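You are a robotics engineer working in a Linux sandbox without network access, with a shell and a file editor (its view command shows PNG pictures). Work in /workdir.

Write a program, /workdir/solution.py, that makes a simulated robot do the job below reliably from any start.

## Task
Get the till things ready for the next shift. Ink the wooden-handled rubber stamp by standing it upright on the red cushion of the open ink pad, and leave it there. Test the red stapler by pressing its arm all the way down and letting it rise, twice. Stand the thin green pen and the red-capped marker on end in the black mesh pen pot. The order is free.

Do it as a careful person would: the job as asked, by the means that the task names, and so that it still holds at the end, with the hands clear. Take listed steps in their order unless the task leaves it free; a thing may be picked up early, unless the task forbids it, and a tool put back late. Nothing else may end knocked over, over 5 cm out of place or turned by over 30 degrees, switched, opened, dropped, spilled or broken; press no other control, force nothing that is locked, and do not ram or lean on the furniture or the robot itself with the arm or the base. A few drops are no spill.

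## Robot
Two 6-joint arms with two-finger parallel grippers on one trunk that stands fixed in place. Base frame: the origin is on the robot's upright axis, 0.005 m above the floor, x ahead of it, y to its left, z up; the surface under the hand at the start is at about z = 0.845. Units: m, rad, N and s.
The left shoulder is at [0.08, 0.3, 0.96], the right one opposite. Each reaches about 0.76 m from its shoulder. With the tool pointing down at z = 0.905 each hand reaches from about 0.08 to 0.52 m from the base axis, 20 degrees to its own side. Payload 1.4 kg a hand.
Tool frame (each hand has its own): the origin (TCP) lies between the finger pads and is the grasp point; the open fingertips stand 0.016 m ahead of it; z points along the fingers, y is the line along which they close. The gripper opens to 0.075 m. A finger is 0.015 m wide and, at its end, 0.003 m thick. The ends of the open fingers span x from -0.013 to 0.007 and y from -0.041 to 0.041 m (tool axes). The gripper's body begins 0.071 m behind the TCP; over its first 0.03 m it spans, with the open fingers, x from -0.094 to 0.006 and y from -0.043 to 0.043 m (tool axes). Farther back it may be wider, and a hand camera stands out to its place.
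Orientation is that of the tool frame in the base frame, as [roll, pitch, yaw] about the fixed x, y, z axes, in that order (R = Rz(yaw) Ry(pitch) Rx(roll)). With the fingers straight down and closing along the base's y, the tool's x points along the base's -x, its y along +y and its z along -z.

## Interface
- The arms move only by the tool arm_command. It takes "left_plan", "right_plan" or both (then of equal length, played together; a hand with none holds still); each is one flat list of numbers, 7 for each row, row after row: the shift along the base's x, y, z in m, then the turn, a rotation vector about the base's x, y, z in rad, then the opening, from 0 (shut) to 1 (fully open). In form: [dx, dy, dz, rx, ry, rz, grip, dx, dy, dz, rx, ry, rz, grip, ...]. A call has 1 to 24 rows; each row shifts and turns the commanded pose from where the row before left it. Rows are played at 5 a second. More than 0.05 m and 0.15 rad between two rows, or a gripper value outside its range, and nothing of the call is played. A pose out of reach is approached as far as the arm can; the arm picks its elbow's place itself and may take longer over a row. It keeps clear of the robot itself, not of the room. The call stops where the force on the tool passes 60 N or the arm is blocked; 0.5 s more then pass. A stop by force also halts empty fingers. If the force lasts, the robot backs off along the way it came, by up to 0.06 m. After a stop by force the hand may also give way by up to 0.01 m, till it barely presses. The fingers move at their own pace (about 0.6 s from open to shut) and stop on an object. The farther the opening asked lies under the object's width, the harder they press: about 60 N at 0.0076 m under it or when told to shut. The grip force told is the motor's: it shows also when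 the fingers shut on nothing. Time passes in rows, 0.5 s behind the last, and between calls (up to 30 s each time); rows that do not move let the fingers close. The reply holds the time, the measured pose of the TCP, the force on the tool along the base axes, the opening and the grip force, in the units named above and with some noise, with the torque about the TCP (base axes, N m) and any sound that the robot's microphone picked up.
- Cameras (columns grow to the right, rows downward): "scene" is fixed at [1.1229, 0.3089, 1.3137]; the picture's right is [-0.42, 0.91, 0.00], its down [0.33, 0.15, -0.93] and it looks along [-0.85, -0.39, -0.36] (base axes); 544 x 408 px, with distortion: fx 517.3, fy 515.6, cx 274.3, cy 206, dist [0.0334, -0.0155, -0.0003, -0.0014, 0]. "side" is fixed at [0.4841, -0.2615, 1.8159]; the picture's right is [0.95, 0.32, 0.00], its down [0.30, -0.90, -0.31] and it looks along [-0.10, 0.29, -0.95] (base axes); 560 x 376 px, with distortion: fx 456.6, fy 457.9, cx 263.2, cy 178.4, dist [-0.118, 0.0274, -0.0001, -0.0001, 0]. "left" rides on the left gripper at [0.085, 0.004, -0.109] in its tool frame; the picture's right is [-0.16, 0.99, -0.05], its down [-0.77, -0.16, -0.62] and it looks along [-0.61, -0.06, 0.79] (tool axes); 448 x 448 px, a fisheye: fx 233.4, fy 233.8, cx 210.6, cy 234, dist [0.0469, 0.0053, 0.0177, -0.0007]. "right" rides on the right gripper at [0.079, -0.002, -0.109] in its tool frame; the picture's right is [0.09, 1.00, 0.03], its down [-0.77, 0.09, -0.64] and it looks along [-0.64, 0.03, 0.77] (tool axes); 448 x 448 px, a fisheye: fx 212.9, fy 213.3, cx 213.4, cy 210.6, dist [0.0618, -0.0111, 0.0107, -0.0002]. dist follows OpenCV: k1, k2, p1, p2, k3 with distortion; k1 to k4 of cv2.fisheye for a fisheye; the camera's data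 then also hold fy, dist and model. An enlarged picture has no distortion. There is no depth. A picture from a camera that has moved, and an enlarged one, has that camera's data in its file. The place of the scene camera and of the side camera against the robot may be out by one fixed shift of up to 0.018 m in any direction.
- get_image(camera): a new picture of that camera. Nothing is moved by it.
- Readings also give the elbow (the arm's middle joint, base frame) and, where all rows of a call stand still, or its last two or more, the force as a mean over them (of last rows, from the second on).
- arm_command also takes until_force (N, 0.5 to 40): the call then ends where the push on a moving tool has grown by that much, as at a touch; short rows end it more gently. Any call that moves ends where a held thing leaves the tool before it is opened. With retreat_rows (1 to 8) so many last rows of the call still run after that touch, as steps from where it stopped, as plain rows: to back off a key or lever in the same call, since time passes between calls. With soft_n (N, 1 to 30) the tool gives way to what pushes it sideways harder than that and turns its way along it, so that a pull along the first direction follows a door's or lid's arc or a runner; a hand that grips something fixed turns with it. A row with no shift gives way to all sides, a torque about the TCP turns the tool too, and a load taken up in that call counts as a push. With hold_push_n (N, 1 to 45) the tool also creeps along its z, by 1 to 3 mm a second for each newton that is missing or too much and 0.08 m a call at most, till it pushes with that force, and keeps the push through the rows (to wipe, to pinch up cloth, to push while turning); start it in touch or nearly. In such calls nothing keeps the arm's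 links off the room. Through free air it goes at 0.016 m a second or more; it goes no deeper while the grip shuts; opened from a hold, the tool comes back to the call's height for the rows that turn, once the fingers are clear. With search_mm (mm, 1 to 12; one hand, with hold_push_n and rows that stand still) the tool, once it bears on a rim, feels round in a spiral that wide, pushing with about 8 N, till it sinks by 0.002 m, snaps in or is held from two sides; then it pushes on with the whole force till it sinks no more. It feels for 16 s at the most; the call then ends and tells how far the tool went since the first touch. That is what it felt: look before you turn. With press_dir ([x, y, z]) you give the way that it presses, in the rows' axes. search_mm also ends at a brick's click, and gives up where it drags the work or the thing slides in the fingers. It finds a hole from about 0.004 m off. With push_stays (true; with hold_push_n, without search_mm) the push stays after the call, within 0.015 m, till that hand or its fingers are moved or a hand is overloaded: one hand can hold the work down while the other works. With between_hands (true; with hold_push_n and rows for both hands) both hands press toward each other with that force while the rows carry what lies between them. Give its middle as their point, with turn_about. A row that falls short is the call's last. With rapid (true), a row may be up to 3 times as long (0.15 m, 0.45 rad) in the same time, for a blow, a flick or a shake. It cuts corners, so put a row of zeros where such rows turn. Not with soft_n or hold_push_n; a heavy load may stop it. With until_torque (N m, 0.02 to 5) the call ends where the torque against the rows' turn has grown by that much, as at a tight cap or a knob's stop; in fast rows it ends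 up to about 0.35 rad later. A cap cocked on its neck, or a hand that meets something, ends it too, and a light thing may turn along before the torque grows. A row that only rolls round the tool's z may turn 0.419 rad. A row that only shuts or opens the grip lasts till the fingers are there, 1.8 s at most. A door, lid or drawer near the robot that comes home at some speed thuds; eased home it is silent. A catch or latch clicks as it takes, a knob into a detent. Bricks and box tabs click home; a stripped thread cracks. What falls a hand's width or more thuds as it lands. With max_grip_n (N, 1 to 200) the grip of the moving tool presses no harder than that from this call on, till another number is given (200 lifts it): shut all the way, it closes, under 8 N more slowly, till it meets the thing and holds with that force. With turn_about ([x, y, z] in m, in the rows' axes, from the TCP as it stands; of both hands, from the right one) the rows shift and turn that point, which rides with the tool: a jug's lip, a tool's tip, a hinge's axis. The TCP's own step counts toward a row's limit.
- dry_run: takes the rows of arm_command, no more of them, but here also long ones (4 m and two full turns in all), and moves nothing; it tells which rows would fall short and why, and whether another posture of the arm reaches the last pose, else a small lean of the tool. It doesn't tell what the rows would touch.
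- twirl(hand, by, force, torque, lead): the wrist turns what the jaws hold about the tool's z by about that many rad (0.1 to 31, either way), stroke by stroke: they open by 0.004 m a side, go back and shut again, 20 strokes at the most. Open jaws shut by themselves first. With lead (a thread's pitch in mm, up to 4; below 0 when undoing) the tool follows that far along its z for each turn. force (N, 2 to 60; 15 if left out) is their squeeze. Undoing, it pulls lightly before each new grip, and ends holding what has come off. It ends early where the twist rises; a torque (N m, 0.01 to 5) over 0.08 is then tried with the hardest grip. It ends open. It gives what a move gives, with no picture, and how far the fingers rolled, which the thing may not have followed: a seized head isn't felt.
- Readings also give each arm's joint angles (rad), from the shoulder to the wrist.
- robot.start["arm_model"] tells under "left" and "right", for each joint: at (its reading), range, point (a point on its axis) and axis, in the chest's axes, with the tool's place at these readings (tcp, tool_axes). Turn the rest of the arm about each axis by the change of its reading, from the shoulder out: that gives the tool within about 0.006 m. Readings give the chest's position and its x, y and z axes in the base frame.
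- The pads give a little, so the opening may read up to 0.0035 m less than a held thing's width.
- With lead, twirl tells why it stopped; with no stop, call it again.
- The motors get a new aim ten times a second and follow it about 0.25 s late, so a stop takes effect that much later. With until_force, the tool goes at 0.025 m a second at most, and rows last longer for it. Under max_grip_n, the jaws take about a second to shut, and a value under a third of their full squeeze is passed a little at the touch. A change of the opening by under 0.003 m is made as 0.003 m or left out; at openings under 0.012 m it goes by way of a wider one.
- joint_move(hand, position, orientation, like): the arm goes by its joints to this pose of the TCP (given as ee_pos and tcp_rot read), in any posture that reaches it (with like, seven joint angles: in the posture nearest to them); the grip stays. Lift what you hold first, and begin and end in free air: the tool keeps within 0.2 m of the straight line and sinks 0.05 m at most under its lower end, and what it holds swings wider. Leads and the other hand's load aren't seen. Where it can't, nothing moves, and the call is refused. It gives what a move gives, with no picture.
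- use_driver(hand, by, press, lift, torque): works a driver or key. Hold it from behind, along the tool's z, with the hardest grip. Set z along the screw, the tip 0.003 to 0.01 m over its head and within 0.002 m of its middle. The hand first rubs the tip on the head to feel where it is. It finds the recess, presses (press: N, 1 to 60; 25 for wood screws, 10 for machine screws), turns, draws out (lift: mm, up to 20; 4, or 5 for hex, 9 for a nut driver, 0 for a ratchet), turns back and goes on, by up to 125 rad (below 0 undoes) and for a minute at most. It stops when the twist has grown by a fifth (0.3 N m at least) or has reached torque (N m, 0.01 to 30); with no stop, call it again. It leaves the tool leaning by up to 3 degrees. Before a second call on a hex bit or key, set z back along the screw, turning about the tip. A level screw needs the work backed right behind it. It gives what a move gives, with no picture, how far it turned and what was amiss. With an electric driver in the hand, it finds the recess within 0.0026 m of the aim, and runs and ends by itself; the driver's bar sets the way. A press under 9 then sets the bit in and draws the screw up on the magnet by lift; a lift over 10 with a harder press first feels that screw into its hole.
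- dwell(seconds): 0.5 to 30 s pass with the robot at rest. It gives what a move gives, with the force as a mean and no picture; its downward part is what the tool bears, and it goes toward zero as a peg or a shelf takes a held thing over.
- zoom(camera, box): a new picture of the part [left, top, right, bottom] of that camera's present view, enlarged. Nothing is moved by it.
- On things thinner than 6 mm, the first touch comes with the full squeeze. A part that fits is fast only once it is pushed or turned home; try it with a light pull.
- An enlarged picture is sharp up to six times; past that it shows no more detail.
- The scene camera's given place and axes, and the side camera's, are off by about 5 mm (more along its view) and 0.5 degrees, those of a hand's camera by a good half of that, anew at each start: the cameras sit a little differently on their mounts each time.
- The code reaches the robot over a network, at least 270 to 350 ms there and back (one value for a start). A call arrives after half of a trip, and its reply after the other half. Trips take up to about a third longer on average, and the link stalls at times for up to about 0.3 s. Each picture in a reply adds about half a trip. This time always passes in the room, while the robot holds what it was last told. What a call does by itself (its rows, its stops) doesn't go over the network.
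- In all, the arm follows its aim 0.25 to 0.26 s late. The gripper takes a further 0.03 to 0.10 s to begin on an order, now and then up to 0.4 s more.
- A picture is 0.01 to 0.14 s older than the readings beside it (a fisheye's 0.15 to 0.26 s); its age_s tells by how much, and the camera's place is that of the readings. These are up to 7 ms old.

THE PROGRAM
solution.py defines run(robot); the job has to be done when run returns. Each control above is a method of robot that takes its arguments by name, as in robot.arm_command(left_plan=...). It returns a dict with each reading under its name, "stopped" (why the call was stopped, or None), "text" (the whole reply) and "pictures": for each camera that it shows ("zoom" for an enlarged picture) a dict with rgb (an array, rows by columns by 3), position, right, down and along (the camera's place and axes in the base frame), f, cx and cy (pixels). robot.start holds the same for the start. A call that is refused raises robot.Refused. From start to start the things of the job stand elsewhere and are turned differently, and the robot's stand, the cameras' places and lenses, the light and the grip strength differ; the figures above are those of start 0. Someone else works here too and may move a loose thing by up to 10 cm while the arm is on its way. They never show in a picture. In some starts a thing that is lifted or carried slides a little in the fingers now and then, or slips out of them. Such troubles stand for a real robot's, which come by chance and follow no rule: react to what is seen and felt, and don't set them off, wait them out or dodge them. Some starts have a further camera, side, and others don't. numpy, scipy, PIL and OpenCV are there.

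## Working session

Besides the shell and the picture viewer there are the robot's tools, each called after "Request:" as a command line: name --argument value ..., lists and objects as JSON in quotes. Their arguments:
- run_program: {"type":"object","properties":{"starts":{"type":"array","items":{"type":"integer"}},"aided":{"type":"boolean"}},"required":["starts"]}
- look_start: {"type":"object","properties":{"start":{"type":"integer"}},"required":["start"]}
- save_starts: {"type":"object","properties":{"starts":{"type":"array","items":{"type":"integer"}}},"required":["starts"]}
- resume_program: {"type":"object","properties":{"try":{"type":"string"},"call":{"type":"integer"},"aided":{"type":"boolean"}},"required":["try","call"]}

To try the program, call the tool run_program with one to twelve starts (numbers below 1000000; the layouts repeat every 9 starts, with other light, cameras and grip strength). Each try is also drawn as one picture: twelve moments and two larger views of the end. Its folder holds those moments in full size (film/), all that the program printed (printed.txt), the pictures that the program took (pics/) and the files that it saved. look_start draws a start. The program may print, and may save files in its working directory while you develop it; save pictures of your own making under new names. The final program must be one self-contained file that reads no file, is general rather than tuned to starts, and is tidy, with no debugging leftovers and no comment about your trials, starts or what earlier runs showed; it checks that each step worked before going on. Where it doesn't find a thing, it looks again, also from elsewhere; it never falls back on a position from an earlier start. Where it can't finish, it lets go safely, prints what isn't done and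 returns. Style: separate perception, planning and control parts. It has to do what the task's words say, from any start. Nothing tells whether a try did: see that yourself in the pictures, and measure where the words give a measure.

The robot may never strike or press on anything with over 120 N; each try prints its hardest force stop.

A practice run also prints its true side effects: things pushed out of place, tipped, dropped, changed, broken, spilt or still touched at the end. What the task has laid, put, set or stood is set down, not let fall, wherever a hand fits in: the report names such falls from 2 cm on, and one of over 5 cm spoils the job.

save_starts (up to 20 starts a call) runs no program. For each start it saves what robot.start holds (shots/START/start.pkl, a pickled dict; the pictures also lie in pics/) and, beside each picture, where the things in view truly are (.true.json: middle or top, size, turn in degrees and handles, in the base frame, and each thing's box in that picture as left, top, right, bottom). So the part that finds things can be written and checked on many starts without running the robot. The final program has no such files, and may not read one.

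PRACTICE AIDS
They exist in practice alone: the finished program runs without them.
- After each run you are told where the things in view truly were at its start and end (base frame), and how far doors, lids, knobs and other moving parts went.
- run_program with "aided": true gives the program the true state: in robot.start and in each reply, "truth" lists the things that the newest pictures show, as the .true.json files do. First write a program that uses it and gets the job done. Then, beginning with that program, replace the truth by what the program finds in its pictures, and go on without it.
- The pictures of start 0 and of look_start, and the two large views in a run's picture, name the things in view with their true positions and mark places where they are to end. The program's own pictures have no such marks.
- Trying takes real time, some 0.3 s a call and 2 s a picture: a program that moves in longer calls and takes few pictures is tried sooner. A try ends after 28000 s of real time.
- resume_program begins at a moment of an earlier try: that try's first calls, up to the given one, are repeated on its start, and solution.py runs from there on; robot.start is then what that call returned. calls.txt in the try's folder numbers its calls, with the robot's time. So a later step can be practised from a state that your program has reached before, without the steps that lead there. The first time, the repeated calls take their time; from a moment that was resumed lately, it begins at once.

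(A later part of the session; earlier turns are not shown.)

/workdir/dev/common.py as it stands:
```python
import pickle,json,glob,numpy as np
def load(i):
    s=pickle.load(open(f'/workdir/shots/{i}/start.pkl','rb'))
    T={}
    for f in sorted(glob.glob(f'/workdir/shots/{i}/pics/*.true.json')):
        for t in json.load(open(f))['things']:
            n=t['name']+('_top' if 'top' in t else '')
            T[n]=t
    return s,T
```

```bash
cd /workdir && grep -v "  fit\|guess\|confirm\|path" runs/009_start0/printed.txt | cut -c1-130
```

```text
[12 t33] recheck stapler 0.0022
[17 t40] recheck stapler 0.0008
[21 t44] recheck stapler 0.0003
[22 t47] step 15.1604 8.1604 8.6 [-0.523  0.656  0.   ] [-2.9  1.8  0. ]
[23 t48] step 6.5545 3.0 4.9 [-0.019  1.065  0.   ] [ 4.7 -2.6  1.4]
[24 t49] step 1.6503 3.0 1.2 [-0.117  0.472  0.   ] [ 0.9 -0.4  3.4]
[25 t50] step 0.4492 3.0 0.2 [-0.316  0.273  0.   ] [ 4.5 -2.6  6.7]
[26 t51] step 0.2489 3.0 0.2 [-0.416  0.274  0.   ] [ 4.6 -1.8  7.9]
[27 t52] stapler touched -0.0
[28 t54] press 24.0 3.9 [ 2.6 -1.7 12.8]
[29 t55] press 48.0 11.5 [-0.7  0.4 21.4]
[30 t56] press 72.0 21.4 [-4.   1.  28.6]
[31 t58] press 84.0 26.3 [-4.   1.6 32.8]
[32 t59] press 96.0 27.7 [-5.6  3.4 38.9]
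[33 t60] press 108.0 28.4 [-5.1  1.8 46.1]
[34 t61] press 120.0 29.2 [-6.4  2.  53. ]
[38 t63] recheck stapler 0.0003
[39 t67] step 19.827 12.827 11.0 [ 2.72  -0.344  0.   ] [-1.1  0.5  0.7]
[40 t68] step 8.8202 3.0 3.5 [-1.681  0.856  0.   ] [ 0.9 -0.6  1.5]
[41 t69] step 5.3169 3.0 3.0 [-0.482  0.257  0.   ] [ 1.4 -0.1  2.1]
[42 t70] step 2.3145 3.0 1.6 [0.317 0.057 0.   ] [ 0.4 -0.4  1.6]
[43 t71] step 0.7129 3.0 0.5 [-0.483  0.457  0.   ] [ 2.2 -0.5  3. ]
[44 t72] step 0.2124 3.0 0.2 [-0.583  0.357  0.   ] [ 3.9 -1.3  7.5]
[45 t73] stapler touched -0.0
[46 t74] press 24.0 4.2 [ 3.  -1.2 13.7]
[47 t76] press 48.0 11.7 [-1.1  0.4 21.3]
[48 t77] press 72.0 22.1 [-3.4  1.8 29.7]
[49 t78] press 84.0 26.3 [-5.4  4.5 33.4]
[50 t80] press 96.0 27.8 [-6.1  2.7 39.7]
[51 t81] press 108.0 28.5 [-4.   2.1 46.9]
[52 t82] press 120.0 29.1 [-6.9  2.9 54.1]
[56 t84] recheck stapler 0.0003
[63 t92] plan stamp 0.0 left [0.    0.003 0.056] None
[67 t101] recheck stamp 0.0011
[71 t104] recheck stamp 0.0002
[77 t109] recheck stamp 0.0002
[78 t112] step 22.9187 14.0 6.7 [0.733 0.533 0.   ] [ 8.7 -4.9  1.5]
[79 t113] step 16.2546 3.0 2.5 [0.17  1.022 0.   ] [ 6.6 -4.7  0.8]
[80 t114] step 13.7623 6.7623 3.2 [0.156 0.842 0.   ] [ 8.5 -5.1  1. ]
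[81 t115] step 10.5769 3.0 3.2 [-0.27   0.778  0.   ] [ 4.6 -2.7  0.5]
[82 t116] step 7.3872 3.0 1.6 [-0.188  0.804  0.   ] [-1.7  2.2 -0.7]
[83 t117] step 5.7903 3.0 -0.2 [0.007 0.111 0.   ] [ 1.9 -1.9  1.1]
[84 t118] step 5.9942 3.0 3.3 [-0.7    0.321  0.   ] [ 2.7 -1.3  0.9]
[85 t119] step 2.7021 3.0 0.2 [-0.015  0.341  0.   ] [-6.8  5.1  0.1]
[86 t120] step 2.5034 3.0 -0.4 [0.183 0.944 0.   ] [-0.7  1.   0.5]
[87 t121] down at grasp stamp -0.0029
[90 t121] recheck stamp 0.0002
[91 t126] gripped stamp 0.0304
[91 t126] grasp [ 0.197 -0.792  0.002] -0.0972 [-1.867 -0.816  2.275]
[95 t127] load stamp True 0.0304
[99 t134] recheck pad 0.0012
[102 t134] load stamp True 0.0304
[104 t140] step 21.7553 14.0 5.8 [0.572 0.104 0.   ] [ 1.5 -0.1  2.5]
[105 t141] step 15.9021 3.0 1.2 [0.649 0.826 0.   ] [0.2 0.1 1.9]
[106 t142] step 14.6921 3.0 2.6 [0.744 1.33  0.   ] [ 0.4 -0.3  1.6]
[107 t143] step 12.0821 5.0821 5.9 [0.84  1.134 0.   ] [-3.8  0.2  0.7]
[108 t144] step 6.1683 3.0 4.6 [0.234 1.339 0.   ] [-2.7  0.5  0.1]
[109 t145] step 1.5587 3.0 1.0 [0.629 0.443 0.   ] [-2.2  0.1  1.1]
[110 t146] step 0.552 3.0 0.2 [-0.173  0.646  0.   ] [-3.7  0.4  1.7]
[111 t147] step 0.344 3.0 0.1 [-1.777  1.349  0.   ] [-1.9 -0.1  1.9]
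[112 t148] down at place stamp -0.0002
[115 t148] recheck pad 0.0007
[124 t158] plan pen 0.5275 right [ 0.045 -0.     0.011] None
[128 t169] recheck pen 0.001
[133 t175] recheck pen 0.0003
[137 t178] recheck pen 0.0002
[138 t181] step 23.3106 14.0 13.4 [-0.92   0.575  0.   ] [0.9 0.2 1.7]
[139 t182] step 9.9007 3.0 5.3 [-0.626  0.535  0.   ] [-1.  -0.5  0.8]
[140 t183] step 4.5985 3.0 2.4 [0.272 0.426 0.   ] [0.5 1.  2. ]
[141 t184] step 2.1951 3.0 3.4 [-1.23   0.212  0.   ] [2.4 0.4 2.9]
[142 t186] step -1.2079 3.0 0.2 [0.168 0.2   0.   ] [-2.6 -0.9  1.3]
[143 t186] step -1.4085 3.0 0.1 [0.267 0.198 0.   ] [-1.   1.3  2.8]
[144 t188] down at grasp pen 0.0015
[147 t188] recheck pen 0.0005
[148 t192] gripped pen 0.0084
[148 t192] grasp [-0.15  -0.021  0.   ] -0.2078 [-1.747 -0.152  9.648]
[153 t194] load pen True 0.0084
[158 t206] recheck pot 0.0015
[161 t206] load pen True 0.0084
[166 t216] step 111.1823 14.0 10.7317 [-0.623 -0.096  0.076] [5.6 2.7 3. ]
[167 t217] step 100.4293 14.0 16.9916 [-1.971 -0.285  0.242] [1.7 0.2 1.2]
[168 t218] step 83.4148 14.0 13.2583 [-1.592  0.635  0.196] [2.2 0.3 0.7]
[169 t219] step 70.1351 14.0 12.5252 [-1.249  0.947  0.153] [5.8 1.8 2.4]
[170 t220] step 57.5886 14.0 9.5737 [-0.316  0.359  0.039] [-0.9 -0.1  1.6]
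[171 t222] step 48.0007 14.0 14.9979 [ 0.424  2.033 -0.052] [-0.2 -0.2  1.4]
[172 t223] step 32.9908 14.0 14.2265 [-0.583  1.696  0.071] [1.7 1.  2.2]
[173 t224] step 18.7492 11.7492 11.3864 [-0.516  1.576  0.063] [ 0.1 -0.3  2.6]
[174 t225] step 7.3543 3.0 3.6202 [-0.56  -0.08   0.069] [ 1.  -0.4  2.6]
[175 t226] step 3.7305 3.0 2.6172 [ 0.175  0.44  -0.021] [0.6 0.6 1.1]
[176 t227] step 1.1106 3.0 2.3316 [ 0.138  0.454 -0.017] [ 0.6 -0.2  1.3]
[177 t228] step -1.2231 3.0 3.3381 [ 0.24  -0.736 -0.029] [-0.8 -0.5  3. ]
[178 t229] step -4.5642 3.0 0.4092 [-0.486 -0.82   0.06 ] [0.  1.  2.7]
[179 t230] step -4.9795 3.0 0.1985 [-0.477 -0.788  0.059] [ 0.4 -0.8  2.7]
[180 t231] down at place pen 0.0052
[183 t231] recheck pot 0.0011
   in pot pen [ 0.633 -0.167  0.919] [0.326 0.    0.945] [0.341 0.737 0.69  0.921] err [-0.9  5.   2.8] yaw 1.0
[195 t244] plan marker 3.2025 right [-0.034 -0.     0.007] [ 0.445 -0.147  0.86 ]
[199 t261] recheck marker 0.0018
[204 t267] recheck marker 0.0022
[211 t273] recheck marker 0.0004
[212 t276] step 22.2109 14.0 8.2 [-0.5    2.255  0.   ] [ 1.  -0.3  2.2]
[213 t277] step 14.0354 3.0 1.9 [-3.526  0.867  0.   ] [ 1.1 -0.1  1.6]
[214 t278] step 12.1408 5.1408 2.9 [-3.588  0.669  0.   ] [-0.6 -1.2  1.2]
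[215 t279] step 9.2453 3.0 2.9 [-1.656 -0.428  0.   ] [ 0.8 -1.   1.9]
[216 t280] step 6.3509 3.0 3.7 [-1.617 -0.626  0.   ] [1.6 0.6 0.9]
[217 t281] step 2.6561 3.0 3.7 [-0.28   0.077  0.   ] [-3.3 -2.3  2.9]
[218 t282] step -1.0404 3.0 0.1 [0.445 0.379 0.   ] [ 0.9 -0.9  3.3]
[219 t283] step -1.1396 3.0 0.1 [ 0.251 -0.021  0.   ] [0.8 0.7 3.5]
[220 t284] down at grasp marker 0.0012
[223 t284] recheck marker 0.0002
[224 t288] gripped marker 0.0156
[224 t288] grasp [-0.214 -0.529 -0.001] 0.0302 [-0.083 -0.57   6.707]
[229 t291] load marker True 0.0156
[233 t296] load marker True 0.0156
[235 t300] step 24.6879 14.0 9.6 [0.802 0.227 0.   ] [1.1 0.2 0.4]
[236 t301] step 15.1286 8.1286 4.8 [-0.863 -0.516  0.   ] [-3.3 -2.4 -0.4]
[237 t302] step 10.3451 3.0 1.8 [-0.609 -0.234  0.   ] [-0.1 -0.1  1.8]
[238 t303] step 8.5502 3.0 2.9 [-1.792 -0.439  0.   ] [-3.5 -0.6  1.2]
[239 t304] step 5.6609 3.0 3.5 [-1.456 -0.65   0.   ] [0.1 0.2 1.7]
[240 t305] step 2.1668 3.0 3.3 [-0.437  0.043  0.   ] [-0.8  0.4  0.5]
[241 t306] step -1.128 3.0 0.8 [ 0.88  -0.162  0.   ] [-4.  -0.8  1.8]
[242 t307] step -1.9248 3.0 0.0 [0.191 0.535 0.   ] [-0.2  0.4  4.4]
[243 t308] down at place marker 0.0019
   in pot pen [ 0.633 -0.168  0.919] [0.326 0.    0.945] [0.339 0.695 0.697 0.914] err [-1.1  4.5  3.5] yaw 1.0
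[255 t319] plan marker 1.7077 right [-0.042 -0.     0.007] None
[259 t339] recheck marker 0.0017
[264 t345] recheck marker 0.0003
[268 t348] recheck marker 0.0003
[269 t352] step 23.8011 14.0 13.3 [ 1.492 -2.186  0.   ] [0.4 0.4 0.8]
[270 t353] step 10.4922 3.4922 3.9 [-0.939  0.224  0.   ] [-3.  -1.7  1.4]
[271 t354] step 6.5905 3.0 3.1 [0.156 0.945 0.   ] [-0.2 -0.1  1. ]
[272 t355] step 3.489 3.0 2.9 [-0.549  0.463  0.   ] [0.6 1.3 2.3]
[273 t356] step 0.5872 3.0 1.4 [-0.755  0.285  0.   ] [2.4 3.1 4.3]
[274 t357] step -0.8138 3.0 0.1 [-1.059 -0.202  0.   ] [2.4 3.8 5.3]
[275 t358] step -0.9142 3.0 0.2 [-1.06  -0.198  0.   ] [1.2 3.  5.5]
[276 t359] down at grasp marker 0.0011
[279 t359] recheck marker 0.0002
[280 t363] gripped marker 0.016
[280 t363] grasp [-1.73  -1.753 -0.017] -0.0264 [-1.003  2.463  6.062]
[285 t366] load marker True 0.016
[290 t379] recheck pot 0.0007
[293 t379] load marker True 0.0156
[297 t385] recheck pot 0.0002
[300 t385] load marker True 0.0156
[301 t390] step 112.3823 14.0 13.0 [-0.755  0.647  0.   ] [0.8 0.9 2. ]
[302 t392] step 99.1771 14.0 13.3 [-0.795  0.512  0.   ] [0.3 0.9 2.6]
[303 t393] step 85.6111 14.0 14.4 [0.124 0.797 0.   ] [-1.   0.2  1.9]
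[304 t394] step 70.9948 14.0 13.0 [-0.624  0.266  0.   ] [-0.1  0.1  2.1]
[305 t395] step 57.8435 14.0 15.1 [0.073 0.214 0.   ] [ 0.9 -0.2  1.7]
[306 t396] step 42.5381 14.0 14.0 [-0.267 -0.32   0.   ] [0.  0.4 2.3]
[307 t398] step 28.2958 14.0 14.4 [-0.533  0.357  0.   ] [-2.2 -1.6  2.2]
[308 t399] step 13.7369 6.7369 7.3 [ 0.259 -0.492  0.   ] [0.6 0.2 2. ]
[309 t400] step 6.3633 3.0 2.2 [-0.591  0.231  0.   ] [0.  0.7 2.1]
[310 t401] step 4.0994 3.0 2.9 [-0.735  0.151  0.   ] [-0.3  0.2  2.6]
[311 t402] step 1.1596 3.0 1.1 [-0.262 -0.136  0.   ] [0.2 0.1 2.3]
[312 t403] step 0.0321 3.0 0.4 [-0.881  0.273  0.   ] [0.3 0.6 3. ]
[313 t404] step -0.418 3.0 -0.1 [-1.515  0.389  0.   ] [-0.4  0.6  3.8]
[314 t405] down at place marker 0.0004
[317 t405] recheck pot 0.0006
   in pot marker [ 0.587 -0.172  0.92 ] [ 0.089  0.077 -0.993] [0.437 0.493 0.824 0.344] err [-10.5  -3.5   4. ] yaw 93.9
   in pot pen [ 0.633 -0.167  0.919] [0.326 0.    0.945] [0.315 0.23  0.721 0.902] err [-1.   4.7  3. ] yaw 1.0
All done.
cpu 97 calls 330 robot time 417.0
```

View /workdir/runs/009_start0/film.png

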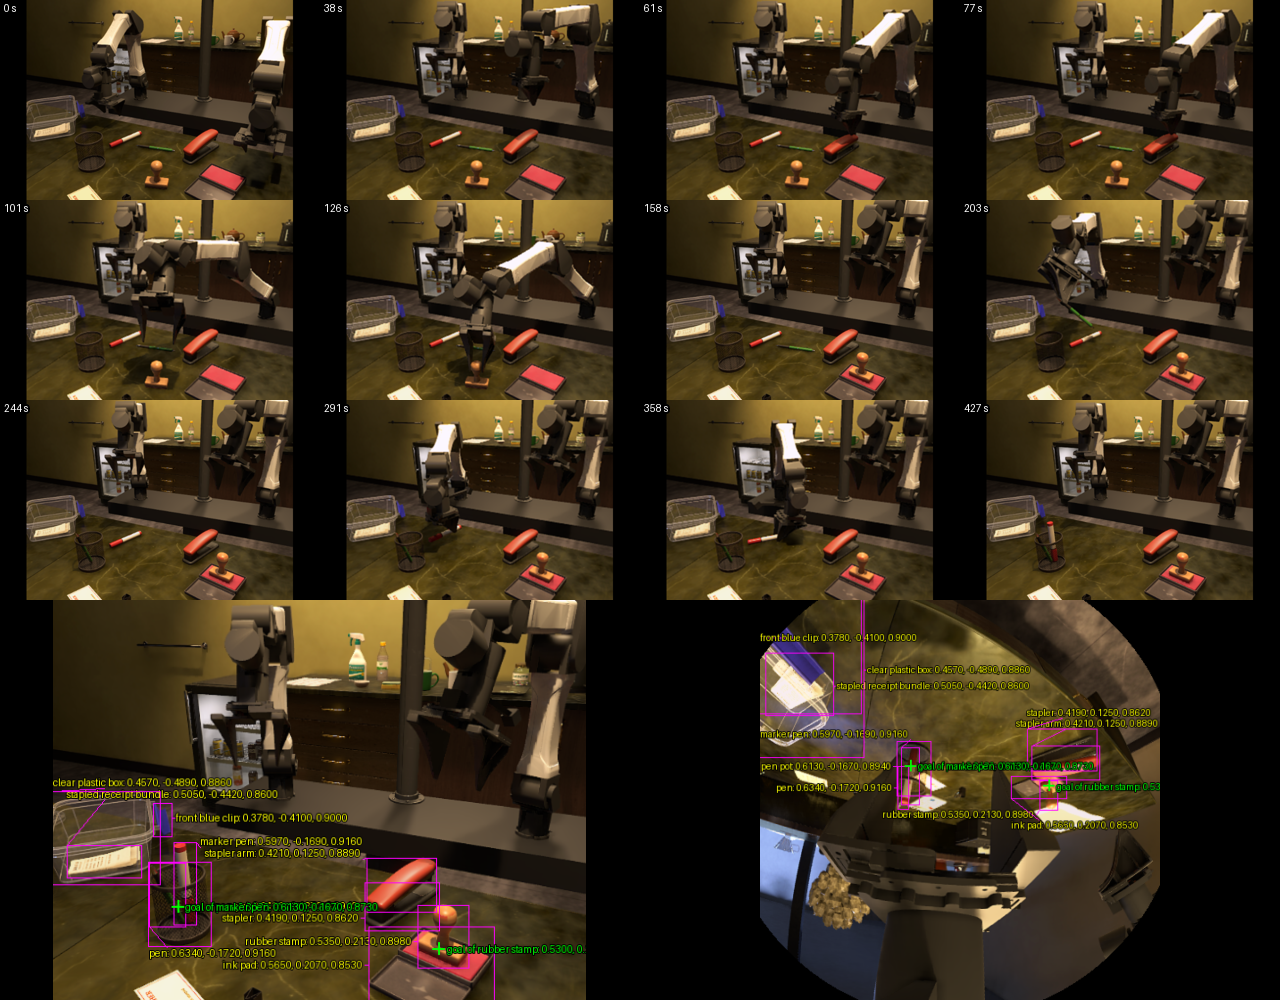

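```bash
cd /workdir/dev && python - <<'EOF'
from common import load
import numpy as np
for i in range(0,20):
    s,T=load(i); z0=T['pen pot']['foot_top_z'][0]
    st,a=T['stapler'],T['stapler arm']
    y=np.radians(st['yaw']); R=np.array([[np.cos(y),np.sin(y)],[-np.sin(y),np.cos(y)]])
    loc=lambda p:(np.round(R@(np.array(p[:2])-st['centre'][:2])*1000).tolist(), round((p[2]-z0)*1000))
    print(i,st['size'],loc(st['centre']),loc(a['centre']),loc(a['handles'][0]),loc(a['pivot']),T['rubber stamp']['size'],T['pen pot']['size'],T['ink pad']['size'])
EOF
grep "fit.* stapler" ../runs/009_start0/printed.txt | awk 'NR%6==0' | cut -c1-120
```

```text
0 [0.162, 0.041, 0.035] ([0.0, 0.0], 17) ([1.0, 0.0], 44) ([-43.0, 1.0], 60) ([63.0, -0.0], 26) [0.062, 0.032, 0.078] [0.079, 0.079, 0.097] [0.11, 0.144, 0.016]
1 [0.155, 0.039, 0.033] ([0.0, 0.0], 16) ([2.0, -0.0], 42) ([-41.0, 1.0], 58) ([62.0, -1.0], 25) [0.062, 0.032, 0.078] [0.083, 0.083, 0.101] [0.11, 0.144, 0.016]
2 [0.155, 0.039, 0.033] ([0.0, 0.0], 17) ([1.0, 0.0], 43) ([-41.0, 0.0], 58) ([61.0, -1.0], 25) [0.062, 0.032, 0.078] [0.079, 0.079, 0.097] [0.11, 0.144, 0.016]
3 [0.161, 0.041, 0.034] ([0.0, 0.0], 18) ([1.0, 1.0], 44) ([-43.0, 0.0], 60) ([63.0, 0.0], 26) [0.062, 0.032, 0.078] [0.076, 0.076, 0.093] [0.11, 0.144, 0.016]
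4 [0.141, 0.036, 0.03] ([0.0, 0.0], 15) ([2.0, 1.0], 38) ([-37.0, 1.0], 52) ([56.0, 0.0], 22) [0.062, 0.032, 0.078] [0.082, 0.082, 0.101] [0.11, 0.144, 0.016]
5 [0.144, 0.036, 0.031] ([0.0, 0.0], 15) ([1.0, -0.0], 39) ([-38.0, 1.0], 54) ([57.0, 0.0], 23) [0.062, 0.032, 0.078] [0.082, 0.082, 0.101] [0.11, 0.144, 0.016]
6 [0.16, 0.04, 0.034] ([0.0, 0.0], 17) ([2.0, 0.0], 43) ([-42.0, 0.0], 59) ([63.0, 0.0], 25) [0.062, 0.032, 0.078] [0.083, 0.083, 0.102] [0.11, 0.144, 0.016]
7 [0.145, 0.037, 0.031] ([0.0, 0.0], 15) ([1.0, -0.0], 40) ([-38.0, -0.0], 54) ([57.0, -0.0], 23) [0.062, 0.032, 0.078] [0.079, 0.079, 0.097] [0.11, 0.144, 0.016]
8 [0.143, 0.036, 0.03] ([0.0, 0.0], 16) ([1.0, 0.0], 39) ([-38.0, -0.0], 54) ([56.0, 0.0], 23) [0.062, 0.032, 0.078] [0.083, 0.083, 0.102] [0.11, 0.144, 0.016]
9 [0.162, 0.041, 0.035] ([0.0, 0.0], 17) ([1.0, 0.0], 44) ([-43.0, 1.0], 60) ([63.0, -0.0], 26) [0.062, 0.032, 0.078] [0.079, 0.079, 0.097] [0.11, 0.144, 0.016]
10 [0.155, 0.039, 0.033] ([0.0, 0.0], 16) ([2.0, -0.0], 42) ([-41.0, 1.0], 58) ([62.0, -1.0], 25) [0.062, 0.032, 0.078] [0.083, 0.083, 0.101] [0.11, 0.144, 0.016]
11 [0.155, 0.039, 0.033] ([0.0, 0.0], 17) ([1.0, 0.0], 43) ([-41.0, 0.0], 58) ([61.0, -1.0], 25) [0.062, 0.032, 0.078] [0.079, 0.079, 0.097] [0.11, 0.144, 0.016]
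12 [0.161, 0.041, 0.034] ([0.0, 0.0], 18) ([1.0, 1.0], 44) ([-43.0, 0.0], 60) ([63.0, 0.0], 26) [0.062, 0.032, 0.078] [0.076, 0.076, 0.093] [0.11, 0.144, 0.016]
13 [0.141, 0.036, 0.03] ([0.0, 0.0], 15) ([2.0, 1.0], 38) ([-37.0, 1.0], 52) ([56.0, 0.0], 22) [0.062, 0.032, 0.078] [0.082, 0.082, 0.101] [0.11, 0.144, 0.016]
14 [0.144, 0.036, 0.031] ([0.0, 0.0], 15) ([1.0, -0.0], 39) ([-38.0, 1.0], 54) ([57.0, 0.0], 23) [0.062, 0.032, 0.078] [0.082, 0.082, 0.101] [0.11, 0.144, 0.016]
15 [0.16, 0.04, 0.034] ([0.0, 0.0], 17) ([2.0, 0.0], 43) ([-42.0, 0.0], 59) ([63.0, 0.0], 25) [0.062, 0.032, 0.078] [0.083, 0.083, 0.102] [0.11, 0.144, 0.016]
16 [0.145, 0.037, 0.031] ([0.0, 0.0], 15) ([1.0, -0.0], 40) ([-38.0, -0.0], 54) ([57.0, -0.0], 23) [0.062, 0.032, 0.078] [0.079, 0.079, 0.097] [0.11, 0.144, 0.016]
17 [0.143, 0.036, 0.03] ([0.0, 0.0], 16) ([1.0, 0.0], 39) ([-38.0, -0.0], 54) ([56.0, 0.0], 23) [0.062, 0.032, 0.078] [0.083, 0.083, 0.102] [0.11, 0.144, 0.016]
18 [0.162, 0.041, 0.035] ([0.0, 0.0], 17) ([1.0, 0.0], 44) ([-43.0, 1.0], 60) ([63.0, -0.0], 26) [0.062, 0.032, 0.078] [0.079, 0.079, 0.097] [0.11, 0.144, 0.016]
19 [0.155, 0.039, 0.033] ([0.0, 0.0], 16) ([2.0, -0.0], 42) ([-41.0, 1.0], 58) ([62.0, -1.0], 25) [0.062, 0.032, 0.078] [0.083, 0.083, 0.101] [0.11, 0.144, 0.016]
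    fit #6 sc stapler s0.12 v1.00 z0.6 vote -0.38 size 1.046 err [-2.2  0.8  3.3] yaw 174.9
    fit #10 le stapler s0.98 v1.00 z0.5 vote 0.48 size 1.072 err [ 5.  -3.8  6. ] yaw 0.3
    fit #15 le stapler s0.98 v0.77 z0.2 vote 0.37 size 1.068 err [ 4.9 -4.1  6. ] yaw 0.4
    fit #19 le stapler s0.96 v0.71 z0.1 vote 0.33 size 1.065 err [ 4.7 -3.8  6.2] yaw 0.5
    fit #36 le stapler s0.96 v0.71 z0.1 vote 0.33 size 1.063 err [ 4.8 -3.8  6.3] yaw 0.5
    fit #54 le stapler s0.96 v0.69 z0.1 vote 0.32 size 1.061 err [ 5.  -3.9  6.5] yaw 0.4
    fit #61 sc stapler s0.78 v1.00 z2.1 vote 0.28 size 1.056 err [ 3.3 -3.5  8.1] yaw 0.1
    fit #63 ri stapler s0.85 v1.00 z0.3 vote 0.35 size 1.055 err [ 4.1 -3.6  8.3] yaw 0.1
    fit #124 ri stapler s0.81 v1.00 z0.4 vote 0.31 size 1.054 err [ 3.7 -3.3  8.8] yaw -0.1
    fit #193 ri stapler s0.80 v1.00 z0.8 vote 0.30 size 1.055 err [ 4.4 -3.6  7.9] yaw -0.0
    fit #191 sc stapler s0.90 v1.00 z2.0 vote 0.40 size 1.054 err [ 3.4 -3.1  8.4] yaw 0.0
    fit #250 si stapler s0.98 v1.00 z0.7 vote 0.48 size 1.052 err [ 3.9 -3.1  9.3] yaw -0.1
    fit #252 le stapler s0.98 v1.00 z0.8 vote 0.48 size 1.051 err [ 4.1 -3.7  9.5] yaw -0.0
    fit #283 ri stapler s0.89 v0.89 z0.5 vote 0.35 size 1.050 err [ 4.3 -3.7  9.8] yaw -0.2
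    fit #326 ri stapler s0.80 v1.00 z0.2 vote 0.30 size 1.049 err [ 4.2 -3.9  9.6] yaw 0.0
```

Request:
run_program --starts '[1,2,3,4]' --aided true

```text
start 1: the program ran to its end; ended at 454 s after 335 calls; force stops 0; side effects: none; picture: runs/010_start1/film.png
truly, at the start (base frame, m): rubber stamp middle [0.652, 0.029, 0.893], turned -93.0 degrees; ink pad top [0.572, 0.156, 0.868], turned -70.0 degrees; pen middle [0.52, -0.081, 0.859], turned -97.0 degrees; pen pot middle [0.681, -0.198, 0.904], turned -97.0 degrees; stapler arm middle [0.455, 0.0, 0.896], turned to -0.0 degrees (shut 0.0, open 9.0); marker pen middle [0.501, -0.207, 0.863], turned 24.0 degrees; front blue clip middle [0.507, -0.502, 0.909], turned to 160.0 degrees (shut 0.0, open 160.0); ink pad middle [0.606, 0.168, 0.862], turned -70.0 degrees; stapled receipt bundle middle [0.633, -0.466, 0.869], turned -107.0 degrees; stapler middle [0.454, -0.002, 0.87], turned 65.0 degrees; clear plastic box middle [0.615, -0.53, 0.895], turned -104.0 degrees; back blue clip middle [0.723, -0.558, 0.909], turned to 160.0 degrees (shut 0.0, open 160.0); place mat middle [0.727, 0.596, 0.855], its own corners [[0.547, 0.805, 0.856], [0.606, 0.366, 0.857], [0.901, 0.394, 0.856], [0.842, 0.832, 0.858]], 100% lying open
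truly, at the end (base frame, m): rubber stamp middle [0.575, 0.156, 0.907], turned -69.0 degrees; ink pad top [0.572, 0.156, 0.868], turned -70.0 degrees; pen middle [0.703, -0.203, 0.928], turned -7.0 degrees; pen pot middle [0.681, -0.198, 0.904], turned -97.0 degrees; stapler arm middle [0.456, 0.001, 0.896], turned to -0.0 degrees (shut 0.0, open 9.0); marker pen middle [0.664, -0.191, 0.928], turned -16.0 degrees; stapler middle [0.455, -0.001, 0.87], turned 65.0 degrees; ink pad middle [0.606, 0.168, 0.862], turned -70.0 degrees; front blue clip middle [0.507, -0.502, 0.909], turned to 160.0 degrees (shut 0.0, open 160.0); stapled receipt bundle middle [0.633, -0.466, 0.869], turned -107.0 degrees
truly, parts that move: stapler arm turns from 0 (shut) to 9 (open) degrees: -0 at the start, -0 to 9 on the way, -0 at the end; front blue clip turns from 0 (shut) to 160 (open) degrees: 160 at the start, 160 to 160 on the way, 160 at the end; back blue clip turns from 0 (shut) to 160 (open) degrees: 160 at the start, 160 to 160 on the way, 160 at the end; printer feed button slides from 0 (shut) to 3 (open) mm: -0 at the start, -0 to -0 on the way, -0 at the end; printer lid turns from 0 (shut) to 95 (open) degrees: -0 at the start, -0 to -0 on the way, -0 at the end; left bar cupboard door turns from 0 (shut) to 108 (open) degrees: 0 at the start, 0 to 0 on the way, 0 at the end
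5 err [ 5.5 -1.7  7.6] yaw -0.2
    fit #331 ri pad s0.82 v0.59 z0.5 vote 0.19 size 1.005 err [ 5.4 -1.8  7.6] yaw -0.1
[331 t443] confirm pad 1.8175 1.5049
   in pot marker [ 0.655 -0.193  0.936] [-0. -0. -1.] [0.196 0.3   0.857 0.553] err [-9.1 -2.4  7.6] yaw -74.0
    fit #328 si stapler s0.99 v1.00 z0.6 vote 0.49 size 1.001 err [ 7.7  4.5 12.6] yaw -0.6
    fit #329 sc stapler s0.82 v1.00 z1.1 vote 0.32 size 1.000 err [ 7.4  4.7 12.7] yaw -0.7
    fit #330 le stapler s0.92 v1.00 z0.7 vote 0.42 size 1.000 err [ 7.7  5.1 12.7] yaw -0.8
    fit #331 ri stapler s0.98 v1.00 z0.5 vote 0.48 size 1.000 err [ 7.8  5.1 12.8] yaw -0.8
    fit #328 si stapler s0.99 v1.00 z0.1 vote 0.49 size 1.001 err [ 7.6  4.3 12.5] yaw -0.6
    fit #329 sc stapler s0.83 v1.00 z1.1 vote 0.33 size 1.000 err [ 7.3  4.5 12.7] yaw -0.6
    fit #330 le stapler s0.92 v1.00 z0.8 vote 0.42 size 1.000 err [ 7.7  5.  12.7] yaw -0.8
    fit #331 ri stapler s0.98 v1.00 z0.6 vote 0.48 size 1.000 err [ 7.8  5.1 12.8] yaw -0.8
[333 t443] confirm stapler 2.1988 1.9134
    fit #328 si stamp s0.87 v1.00 z0.4 vote 0.37 size 0.984 err [ 4.4 -1.6  8.3] yaw -0.5
    fit #329 sc stamp s0.73 v1.00 z0.2 vote 0.23 size 0.984 err [ 4.4 -1.6  8.2] yaw -0.5
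    fit #330 le stamp s0.89 v1.00 z0.3 vote 0.39 size 0.985 err [ 4.4 -1.6  8.2] yaw -0.5
    fit #331 ri stamp s0.70 v0.87 z0.3 vote 0.18 size 0.985 err [ 4.3 -1.5  8.3] yaw -0.5
    fit #328 si stamp s0.82 v1.00 z0.4 vote 0.32 size 0.984 err [ 4.4 -1.7  8.3] yaw 0.2
    fit #329 sc stamp s0.73 v1.00 z0.2 vote 0.23 size 0.984 err [ 4.4 -1.6  8.2] yaw 0.0
    fit #330 le stamp s0.90 v1.00 z0.2 vote 0.40 size 0.985 err [ 4.4 -1.6  8.2] yaw -0.0
    fit #331 ri stamp s0.72 v0.87 z0.3 vote 0.19 size 0.985 err [ 4.3 -1.5  8.3] yaw -0.1
[333 t443] confirm stamp 1.5564 1.2454
   in pot pen [ 0.706 -0.193  0.934] [0.326 0.    0.945] [0.2   0.2   0.757 0.92 ] err [3.4 9.8 5.9] yaw 7.0
    fit #328 si pot s0.74 v0.75 z0.3 vote 0.18 size 1.019 err [2.3 4.5 8.3] yaw -0.0
    fit #329 sc pot s0.87 v0.81 z0.5 vote 0.30 size 1.019 err [2.3 4.2 8.3] yaw -0.0
    fit #331 ri pot s0.73 v0.61 z0.3 vote 0.14 size 1.019 err [2.3 4.2 8.3] yaw -0.0
    fit #328 si pot s0.74 v0.75 z0.2 vote 0.18 size 1.019 err [2.8 4.6 8.3] yaw -0.0
    fit #329 sc pot s0.88 v0.80 z0.5 vote 0.30 size 1.019 err [2.5 4.3 8.3] yaw 0.0
    fit #331 ri pot s0.73 v0.61 z0.3 vote 0.14 size 1.019 err [2.4 4.2 8.3] yaw 0.0
[335 t443] confirm pot 0.9286 0.6748
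All done.
cpu 89 calls 335 robot time 442.9

start 2: the program ran to its end; ended at 474 s after 345 calls; force stops 0; side effects: none; picture: runs/010_start2/film.png
truly, at the start (base frame, m): rubber stamp middle [0.653, 0.047, 0.879], turned -83.0 degrees; ink pad top [0.556, 0.188, 0.854], turned -79.0 degrees; pen middle [0.53, -0.048, 0.845], turned -88.0 degrees; pen pot middle [0.671, -0.162, 0.889], turned -70.0 degrees; stapler arm middle [0.456, 0.092, 0.883], turned to -0.0 degrees (shut 0.0, open 9.0); marker pen middle [0.514, -0.182, 0.849], turned 12.0 degrees; front blue clip middle [0.453, -0.479, 0.895], turned to 160.0 degrees (shut 0.0, open 160.0); ink pad middle [0.591, 0.195, 0.848], turned -79.0 degrees; stapler middle [0.455, 0.092, 0.857], turned -8.0 degrees; stapled receipt bundle middle [0.584, -0.467, 0.856], turned -119.0 degrees; clear plastic box middle [0.554, -0.527, 0.881], turned -116.0 degrees; back blue clip middle [0.655, -0.575, 0.895], turned to 160.0 degrees (shut 0.0, open 160.0)
truly, at the end (base frame, m): rubber stamp middle [0.558, 0.189, 0.894], turned -80.0 degrees; ink pad top [0.556, 0.188, 0.855], turned -79.0 degrees; pen middle [0.679, -0.164, 0.902], turned -10.0 degrees; pen pot middle [0.673, -0.161, 0.889], turned -70.0 degrees; stapler arm middle [0.457, 0.091, 0.883], turned to -0.0 degrees (shut 0.0, open 9.0); marker pen middle [0.68, -0.146, 0.911], turned 123.0 degrees; stapler middle [0.455, 0.092, 0.857], turned -8.0 degrees; ink pad middle [0.591, 0.195, 0.849], turned -79.0 degrees; front blue clip middle [0.453, -0.479, 0.895], turned to 160.0 degrees (shut 0.0, open 160.0); stapled receipt bundle middle [0.584, -0.467, 0.856], turned -119.0 degrees; clear plastic box middle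 [0.554, -0.527, 0.881], turned -116.0 degrees
truly, parts that move: stapler arm turns from 0 (shut) to 9 (open) degrees: -0 at the start, -0 to 9 on the way, -0 at the end; front blue clip turns from 0 (shut) to 160 (open) degrees: 160 at the start, 160 to 160 on the way, 160 at the end; back blue clip turns from 0 (shut) to 160 (open) degrees: 160 at the start, 160 to 160 on the way, 160 at the end; printer feed button slides from 0 (shut) to 3 (open) mm: -0 at the start, -0 to -0 on the way, -0 at the end; left bar cupboard door turns from 0 (shut) to 108 (open) degrees: 0 at the start, 0 to 0 on the way, 0 at the end
yaw -0.5
    fit #341 ri pad s0.73 v0.50 z0.2 vote 0.11 size 0.999 err [ 2.8 -0.3  5.9] yaw -0.4
[341 t464] confirm pad 1.7424 1.4505
   in pot marker [ 0.684 -0.136  0.918] [-0.05  -0.06  -0.997] [0.2   0.592 0.685 0.395] err [3.8 9.7 7. ] yaw 107.1
    fit #338 si stapler s0.99 v1.00 z0.2 vote 0.49 size 1.004 err [ 6.5  0.5 10.9] yaw -0.7
    fit #339 sc stapler s0.94 v1.00 z0.9 vote 0.44 size 1.004 err [ 6.4  0.2 11. ] yaw -0.5
    fit #340 le stapler s0.98 v1.00 z0.8 vote 0.48 size 1.004 err [ 6.7  0.4 11. ] yaw -0.7
    fit #341 ri stapler s0.90 v1.00 z0.4 vote 0.40 size 1.004 err [ 6.7  0.4 11. ] yaw -0.7
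    fit #338 si stapler s0.99 v1.00 z0.0 vote 0.49 size 1.004 err [ 6.3  0.5 10.9] yaw -0.7
    fit #339 sc stapler s0.95 v1.00 z0.8 vote 0.45 size 1.004 err [ 6.2  0.2 11. ] yaw -0.5
    fit #340 le stapler s0.98 v1.00 z0.9 vote 0.48 size 1.004 err [ 6.6  0.4 11. ] yaw -0.7
    fit #341 ri stapler s0.90 v1.00 z0.4 vote 0.40 size 1.004 err [ 6.7  0.4 11. ] yaw -0.6
[343 t464] confirm stapler 2.3035 2.0
    fit #338 si stamp s0.92 v1.00 z0.6 vote 0.42 size 0.988 err [ 2.6 -0.2  5.9] yaw -0.2
    fit #339 sc stamp s0.77 v1.00 z0.5 vote 0.27 size 0.988 err [ 2.8 -0.5  6. ] yaw -0.3
    fit #340 le stamp s0.89 v1.00 z0.3 vote 0.39 size 0.988 err [ 2.7 -0.6  6. ] yaw -0.3
    fit #341 ri stamp s0.78 v1.00 z0.5 vote 0.28 size 0.988 err [ 2.7 -0.7  6. ] yaw -0.2
    fit #338 si stamp s0.92 v1.00 z0.4 vote 0.42 size 0.988 err [2.4 0.9 5.9] yaw 0.7
    fit #339 sc stamp s0.75 v1.00 z1.2 vote 0.25 size 0.988 err [ 2.7 -0.2  6. ] yaw 0.4
    fit #340 le stamp s0.89 v1.00 z0.5 vote 0.39 size 0.988 err [ 2.7 -0.4  6. ] yaw 0.3
    fit #341 ri stamp s0.78 v1.00 z0.5 vote 0.28 size 0.988 err [ 2.6 -0.5  6. ] yaw 0.3
[343 t464] confirm stamp 1.7732 1.4661
   in pot pen [ 0.678 -0.159  0.909] [ 0.553 -0.167  0.816] [0.217 0.65  0.47  0.727] err [-0.8  4.7  6.7] yaw -6.8
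    fit #338 si pot s0.84 v0.95 z0.4 vote 0.32 size 0.975 err [-1.9  3.2  6.9] yaw 0.0
    fit #339 sc pot s0.94 v0.80 z0.7 vote 0.35 size 0.975 err [-1.7  2.8  6.9] yaw -0.0
    fit #341 ri pot s0.67 v0.55 z0.2 vote 0.09 size 0.975 err [-1.7  2.8  6.9] yaw -0.0
    fit #338 si pot s0.83 v0.95 z0.2 vote 0.32 size 0.975 err [-2.   3.6  6.9] yaw 0.0
    fit #339 sc pot s0.94 v0.80 z1.0 vote 0.35 size 0.975 err [-1.7  3.   7. ] yaw -0.0
    fit #341 ri pot s0.65 v0.56 z0.3 vote 0.08 size 0.975 err [-1.7  2.9  6.9] yaw -0.0
[345 t464] confirm pot 1.1146 0.856
All done.
cpu 106 calls 345 robot time 463.5

start 3: the program ran to its end; ended at 521 s after 388 calls; force stops 0; side effects: none; picture: runs/010_start3/film.png
truly, at the start (base frame, m): rubber stamp middle [0.643, 0.101, 0.88], turned -75.0 degrees; ink pad top [0.608, 0.235, 0.855], turned -106.0 degrees; pen middle [0.517, -0.031, 0.846], turned -89.0 degrees; pen pot middle [0.662, -0.148, 0.888], turned -101.0 degrees; stapler arm middle [0.484, 0.075, 0.885], turned to -0.0 degrees (shut 0.0, open 9.0); marker pen middle [0.527, -0.142, 0.85], turned -17.0 degrees; stapled receipt bundle middle [0.506, -0.436, 0.857], turned -73.0 degrees; clear plastic box middle [0.529, -0.499, 0.882], turned -70.0 degrees; front blue clip middle [0.424, -0.538, 0.896], turned to 160.0 degrees (shut 0.0, open 160.0); ink pad middle [0.643, 0.225, 0.849], turned -106.0 degrees; stapler middle [0.483, 0.074, 0.859], turned 18.0 degrees; back blue clip middle [0.634, -0.461, 0.896], turned to 160.0 degrees (shut 0.0, open 160.0); binder clip middle [0.761, 0.059, 0.849], turned -61.0 degrees
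truly, at the end (base frame, m): rubber stamp middle [0.608, 0.235, 0.894], turned -107.0 degrees; ink pad top [0.608, 0.235, 0.855], turned -106.0 degrees; pen middle [0.68, -0.146, 0.908], turned 2.0 degrees; pen pot middle [0.662, -0.148, 0.888], turned -101.0 degrees; stapler arm middle [0.485, 0.075, 0.885], turned to -0.0 degrees (shut 0.0, open 9.0); marker pen middle [0.668, -0.167, 0.909], turned -30.0 degrees; stapler middle [0.483, 0.074, 0.859], turned 19.0 degrees; ink pad middle [0.643, 0.225, 0.849], turned -106.0 degrees; stapled receipt bundle middle [0.506, -0.436, 0.857], turned -73.0 degrees; front blue clip middle [0.424, -0.538, 0.896], turned to 160.0 degrees (shut 0.0, open 160.0); clear plastic box middle [0.529, -0.499, 0.882], turned -70.0 degrees; back blue clip middle [0.634, -0.461, 0.896], turned to 160.0 degrees (shut 0.0, open 160.0)
truly, parts that move: stapler arm turns from 0 (shut) to 9 (open) degrees: -0 at the start, -0 to 9 on the way, -0 at the end; front blue clip turns from 0 (shut) to 160 (open) degrees: 160 at the start, 160 to 160 on the way, 160 at the end; back blue clip turns from 0 (shut) to 160 (open) degrees: 160 at the start, 160 to 160 on the way, 160 at the end; printer feed button slides from 0 (shut) to 3 (open) mm: -0 at the start, -0 to -0 on the way, -0 at the end; left bar cupboard door turns from 0 (shut) to 108 (open) degrees: 0 at the start, 0 to 0 on the way, 0 at the end
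22 -0.01  -1.   ] [0.2   0.234 0.705 0.688] err [-1.  -2.6  7.6] yaw 5.4
    fit #381 si stapler s0.98 v1.00 z0.4 vote 0.48 size 1.035 err [ 4.9  2.3 11.6] yaw -0.5
    fit #382 sc stapler s0.87 v1.00 z0.5 vote 0.37 size 1.035 err [ 5.1  2.1 11.6] yaw -0.5
    fit #383 le stapler s0.98 v1.00 z0.6 vote 0.48 size 1.035 err [ 5.4  2.3 11.7] yaw -0.6
    fit #384 ri stapler s0.94 v0.90 z0.4 vote 0.39 size 1.035 err [ 5.4  2.3 11.7] yaw -0.5
    fit #381 si stapler s0.98 v1.00 z0.1 vote 0.48 size 1.035 err [ 4.5  2.2 11.6] yaw -0.4
    fit #382 sc stapler s0.87 v1.00 z0.6 vote 0.37 size 1.035 err [ 4.8  2.  11.6] yaw -0.4
    fit #383 le stapler s0.98 v1.00 z0.7 vote 0.48 size 1.035 err [ 5.3  2.2 11.7] yaw -0.5
    fit #384 ri stapler s0.94 v0.90 z0.4 vote 0.39 size 1.035 err [ 5.3  2.3 11.7] yaw -0.5
[386 t511] confirm stapler 2.2026 1.9021
    fit #381 si stamp s0.89 v1.00 z0.8 vote 0.39 size 0.990 err [-0.7 -0.4  8.9] yaw -0.1
    fit #382 sc stamp s0.76 v1.00 z0.9 vote 0.26 size 0.990 err [-0.6 -1.1  9. ] yaw -0.2
    fit #383 le stamp s0.89 v1.00 z0.4 vote 0.39 size 0.990 err [-0.8 -1.2  8.9] yaw -0.2
    fit #384 ri stamp s0.60 v0.81 z0.4 vote 0.08 size 0.990 err [-0.7 -1.3  9. ] yaw -0.2
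    fit #381 si stamp s0.82 v1.00 z0.4 vote 0.32 size 0.990 err [0.2 2.5 8.8] yaw -0.3
    fit #382 sc stamp s0.61 v1.00 z1.6 vote 0.11 size 0.990 err [0.  0.7 9. ] yaw -0.3
    fit #383 le stamp s0.87 v1.00 z1.4 vote 0.37 size 0.990 err [-0.4 -0.3  9. ] yaw -0.2
    fit #384 ri stamp s0.61 v0.81 z0.4 vote 0.09 size 0.990 err [-0.3 -0.4  9. ] yaw -0.3
[386 t511] confirm stamp 1.5176 0.952
   in pot pen [ 0.677 -0.144  0.914] [0.418 0.    0.909] [0.207 0.651 0.697 0.867] err [-2.5  2.1  6.3] yaw -2.0
    fit #381 si pot s0.59 v0.89 z0.7 vote 0.08 size 0.939 err [-2.6  2.8  7.2] yaw -0.0
    fit #382 sc pot s0.89 v0.81 z0.2 vote 0.31 size 0.939 err [-2.5  2.7  7.2] yaw -0.0
    fit #383 le pot s0.63 v0.31 z0.1 vote 0.04 size 0.939 err [-2.5  2.7  7.2] yaw -0.0
    fit #384 ri pot s0.75 v0.63 z0.2 vote 0.16 size 0.939 err [-2.5  2.7  7.2] yaw -0.0
    fit #381 si pot s0.58 v0.93 z0.2 vote 0.07 size 0.939 err [-2.4  2.   7.2] yaw 0.0
    fit #382 sc pot s0.88 v0.82 z0.2 vote 0.31 size 0.939 err [-2.4  2.2  7.2] yaw -0.0
    fit #383 le pot s0.63 v0.30 z0.0 vote 0.04 size 0.939 err [-2.4  2.2  7.2] yaw -0.0
    fit #384 ri pot s0.75 v0.63 z0.4 vote 0.16 size 0.939 err [-2.4  2.3  7.2] yaw -0.0
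[388 t511] confirm pot 0.9108 0.5879
All done.
cpu 100 calls 388 robot time 510.8

start 4: the program ran to its end; ended at 459 s after 344 calls; force stops 0; side effects: none; picture: runs/010_start4/film.png
truly, at the start (base frame, m): rubber stamp middle [0.594, -0.117, 0.889], turned -110.0 degrees; ink pad top [0.529, 0.058, 0.864], turned -81.0 degrees; pen middle [0.445, -0.161, 0.855], turned -85.0 degrees; pen pot middle [0.595, -0.313, 0.9], turned -86.0 degrees; stapler arm middle [0.463, -0.038, 0.888], turned to -0.0 degrees (shut 0.0, open 9.0); marker pen middle [0.424, -0.303, 0.859], turned 5.0 degrees; stapler middle [0.461, -0.038, 0.865], turned -22.0 degrees; ink pad middle [0.565, 0.063, 0.858], turned -81.0 degrees; stapled receipt bundle middle [0.443, -0.6, 0.865], turned -129.0 degrees; front blue clip middle [0.312, -0.589, 0.905], turned to 160.0 degrees (shut 0.0, open 160.0); clear plastic box middle [0.403, -0.654, 0.891], turned -126.0 degrees; voucher card middle [0.734, -0.197, 0.85], turned -109.0 degrees; back blue clip middle [0.494, -0.719, 0.905], turned to 160.0 degrees (shut 0.0, open 160.0); place mat middle [0.804, 0.44, 0.851], its own corners [[0.67, 0.681, 0.852], [0.637, 0.24, 0.852], [0.932, 0.206, 0.852], [0.965, 0.647, 0.854]], 100% lying open; binder clip middle [0.804, -0.113, 0.858], turned -110.0 degrees
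truly, at the end (base frame, m): rubber stamp middle [0.529, 0.06, 0.903], turned -82.0 degrees; ink pad top [0.529, 0.058, 0.864], turned -81.0 degrees; pen middle [0.605, -0.33, 0.921], turned -40.0 degrees; pen pot middle [0.595, -0.313, 0.9], turned -86.0 degrees; stapler arm middle [0.464, -0.036, 0.888], turned to -0.0 degrees (shut 0.0, open 9.0); marker pen middle [0.611, -0.298, 0.923], turned -29.0 degrees; stapler middle [0.463, -0.035, 0.865], turned -23.0 degrees; ink pad middle [0.565, 0.063, 0.858], turned -81.0 degrees; voucher card middle [0.734, -0.197, 0.85], turned -109.0 degrees; front blue clip middle [0.312, -0.589, 0.905], turned to 160.0 degrees (shut 0.0, open 160.0)
truly, parts that move: stapler arm turns from 0 (shut) to 9 (open) degrees: -0 at the start, -0 to 9 on the way, -0 at the end; front blue clip turns from 0 (shut) to 160 (open) degrees: 160 at the start, 160 to 160 on the way, 160 at the end; back blue clip turns from 0 (shut) to 160 (open) degrees: 160 at the start, 160 to 160 on the way, 160 at the end; printer feed button slides from 0 (shut) to 3 (open) mm: -0 at the start, -0 to -0 on the way, -0 at the end; left bar cupboard door turns from 0 (shut) to 108 (open) degrees: 0 at the start, 0 to 0 on the way, 0 at the end
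 yaw -0.5
    fit #340 ri pad s0.85 v0.59 z0.3 vote 0.20 size 1.003 err [-2.  -2.3  2.3] yaw -0.4
[340 t449] confirm pad 1.7654 1.443
   in pot marker [ 0.616 -0.296  0.925] [-0.06   0.05  -0.997] [0.564 0.848 0.162 0.737] err [4.6 2.1 2.4] yaw 169.1
    fit #337 si stapler s0.98 v1.00 z0.3 vote 0.48 size 0.917 err [ 2.2 -3.3  6.2] yaw -0.2
    fit #338 sc stapler s0.88 v1.00 z0.6 vote 0.38 size 0.917 err [ 1.9 -3.1  6.3] yaw -0.2
    fit #339 le stapler s0.97 v1.00 z0.4 vote 0.47 size 0.917 err [ 2.  -3.2  6.3] yaw -0.4
    fit #340 ri stapler s0.93 v1.00 z0.3 vote 0.43 size 0.917 err [ 2.1 -3.2  6.3] yaw -0.3
    fit #337 si stapler s0.98 v1.00 z0.1 vote 0.48 size 0.917 err [ 2.4 -3.5  6.2] yaw -0.0
    fit #338 sc stapler s0.88 v1.00 z0.6 vote 0.38 size 0.917 err [ 2.  -3.2  6.3] yaw -0.1
    fit #339 le stapler s0.97 v1.00 z0.5 vote 0.47 size 0.917 err [ 2.2 -3.2  6.3] yaw -0.3
    fit #340 ri stapler s0.94 v1.00 z0.3 vote 0.44 size 0.917 err [ 2.2 -3.2  6.3] yaw -0.2
[342 t449] confirm stapler 2.2304 1.9402
    fit #337 si stamp s0.83 v1.00 z0.3 vote 0.33 size 0.984 err [-2.1 -1.7  3. ] yaw -0.9
    fit #338 sc stamp s0.66 v1.00 z0.4 vote 0.16 size 0.984 err [-2.3 -1.8  3. ] yaw -0.5
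    fit #339 le stamp s0.81 v1.00 z0.2 vote 0.31 size 0.984 err [-2.3 -1.8  3.1] yaw -0.5
    fit #340 ri stamp s0.70 v0.71 z0.3 vote 0.14 size 0.984 err [-2.4 -1.8  3.1] yaw -0.7
    fit #337 si stamp s0.83 v1.00 z0.2 vote 0.33 size 0.984 err [-2.  -1.6  3. ] yaw -0.2
    fit #338 sc stamp s0.68 v1.00 z0.6 vote 0.18 size 0.984 err [-2.3 -1.7  3. ] yaw 0.8
    fit #339 le stamp s0.81 v1.00 z0.2 vote 0.31 size 0.984 err [-2.3 -1.8  3.1] yaw 0.5
    fit #340 ri stamp s0.70 v0.71 z0.3 vote 0.15 size 0.984 err [-2.4 -1.7  3.1] yaw 0.2
[342 t449] confirm stamp 1.276 0.9917
   in pot pen [ 0.605 -0.327  0.922] [ 0.329 -0.223  0.918] [0.841 0.774 0.271 0.83 ] err [0.  2.8 1.2] yaw 5.8
    fit #337 si pot s0.62 v0.71 z0.2 vote 0.08 size 1.016 err [-2.8  1.7  2.4] yaw -0.0
    fit #338 sc pot s0.89 v0.70 z0.1 vote 0.27 size 1.016 err [-2.7  1.7  2.4] yaw -0.0
    fit #340 ri pot s0.87 v0.81 z0.2 vote 0.30 size 1.016 err [-2.7  1.6  2.4] yaw -0.0
    fit #337 si pot s0.63 v0.74 z0.2 vote 0.10 size 1.016 err [1.1 1.2 2.4] yaw -0.0
    fit #338 sc pot s0.86 v0.71 z2.1 vote 0.26 size 1.016 err [-1.8  1.9  2.5] yaw -0.0
    fit #340 ri pot s0.87 v0.81 z0.6 vote 0.30 size 1.016 err [-1.9  1.8  2.5] yaw -0.0
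[344 t449] confirm pot 0.945 0.7097
All done.
cpu 92 calls 344 robot time 448.8
```

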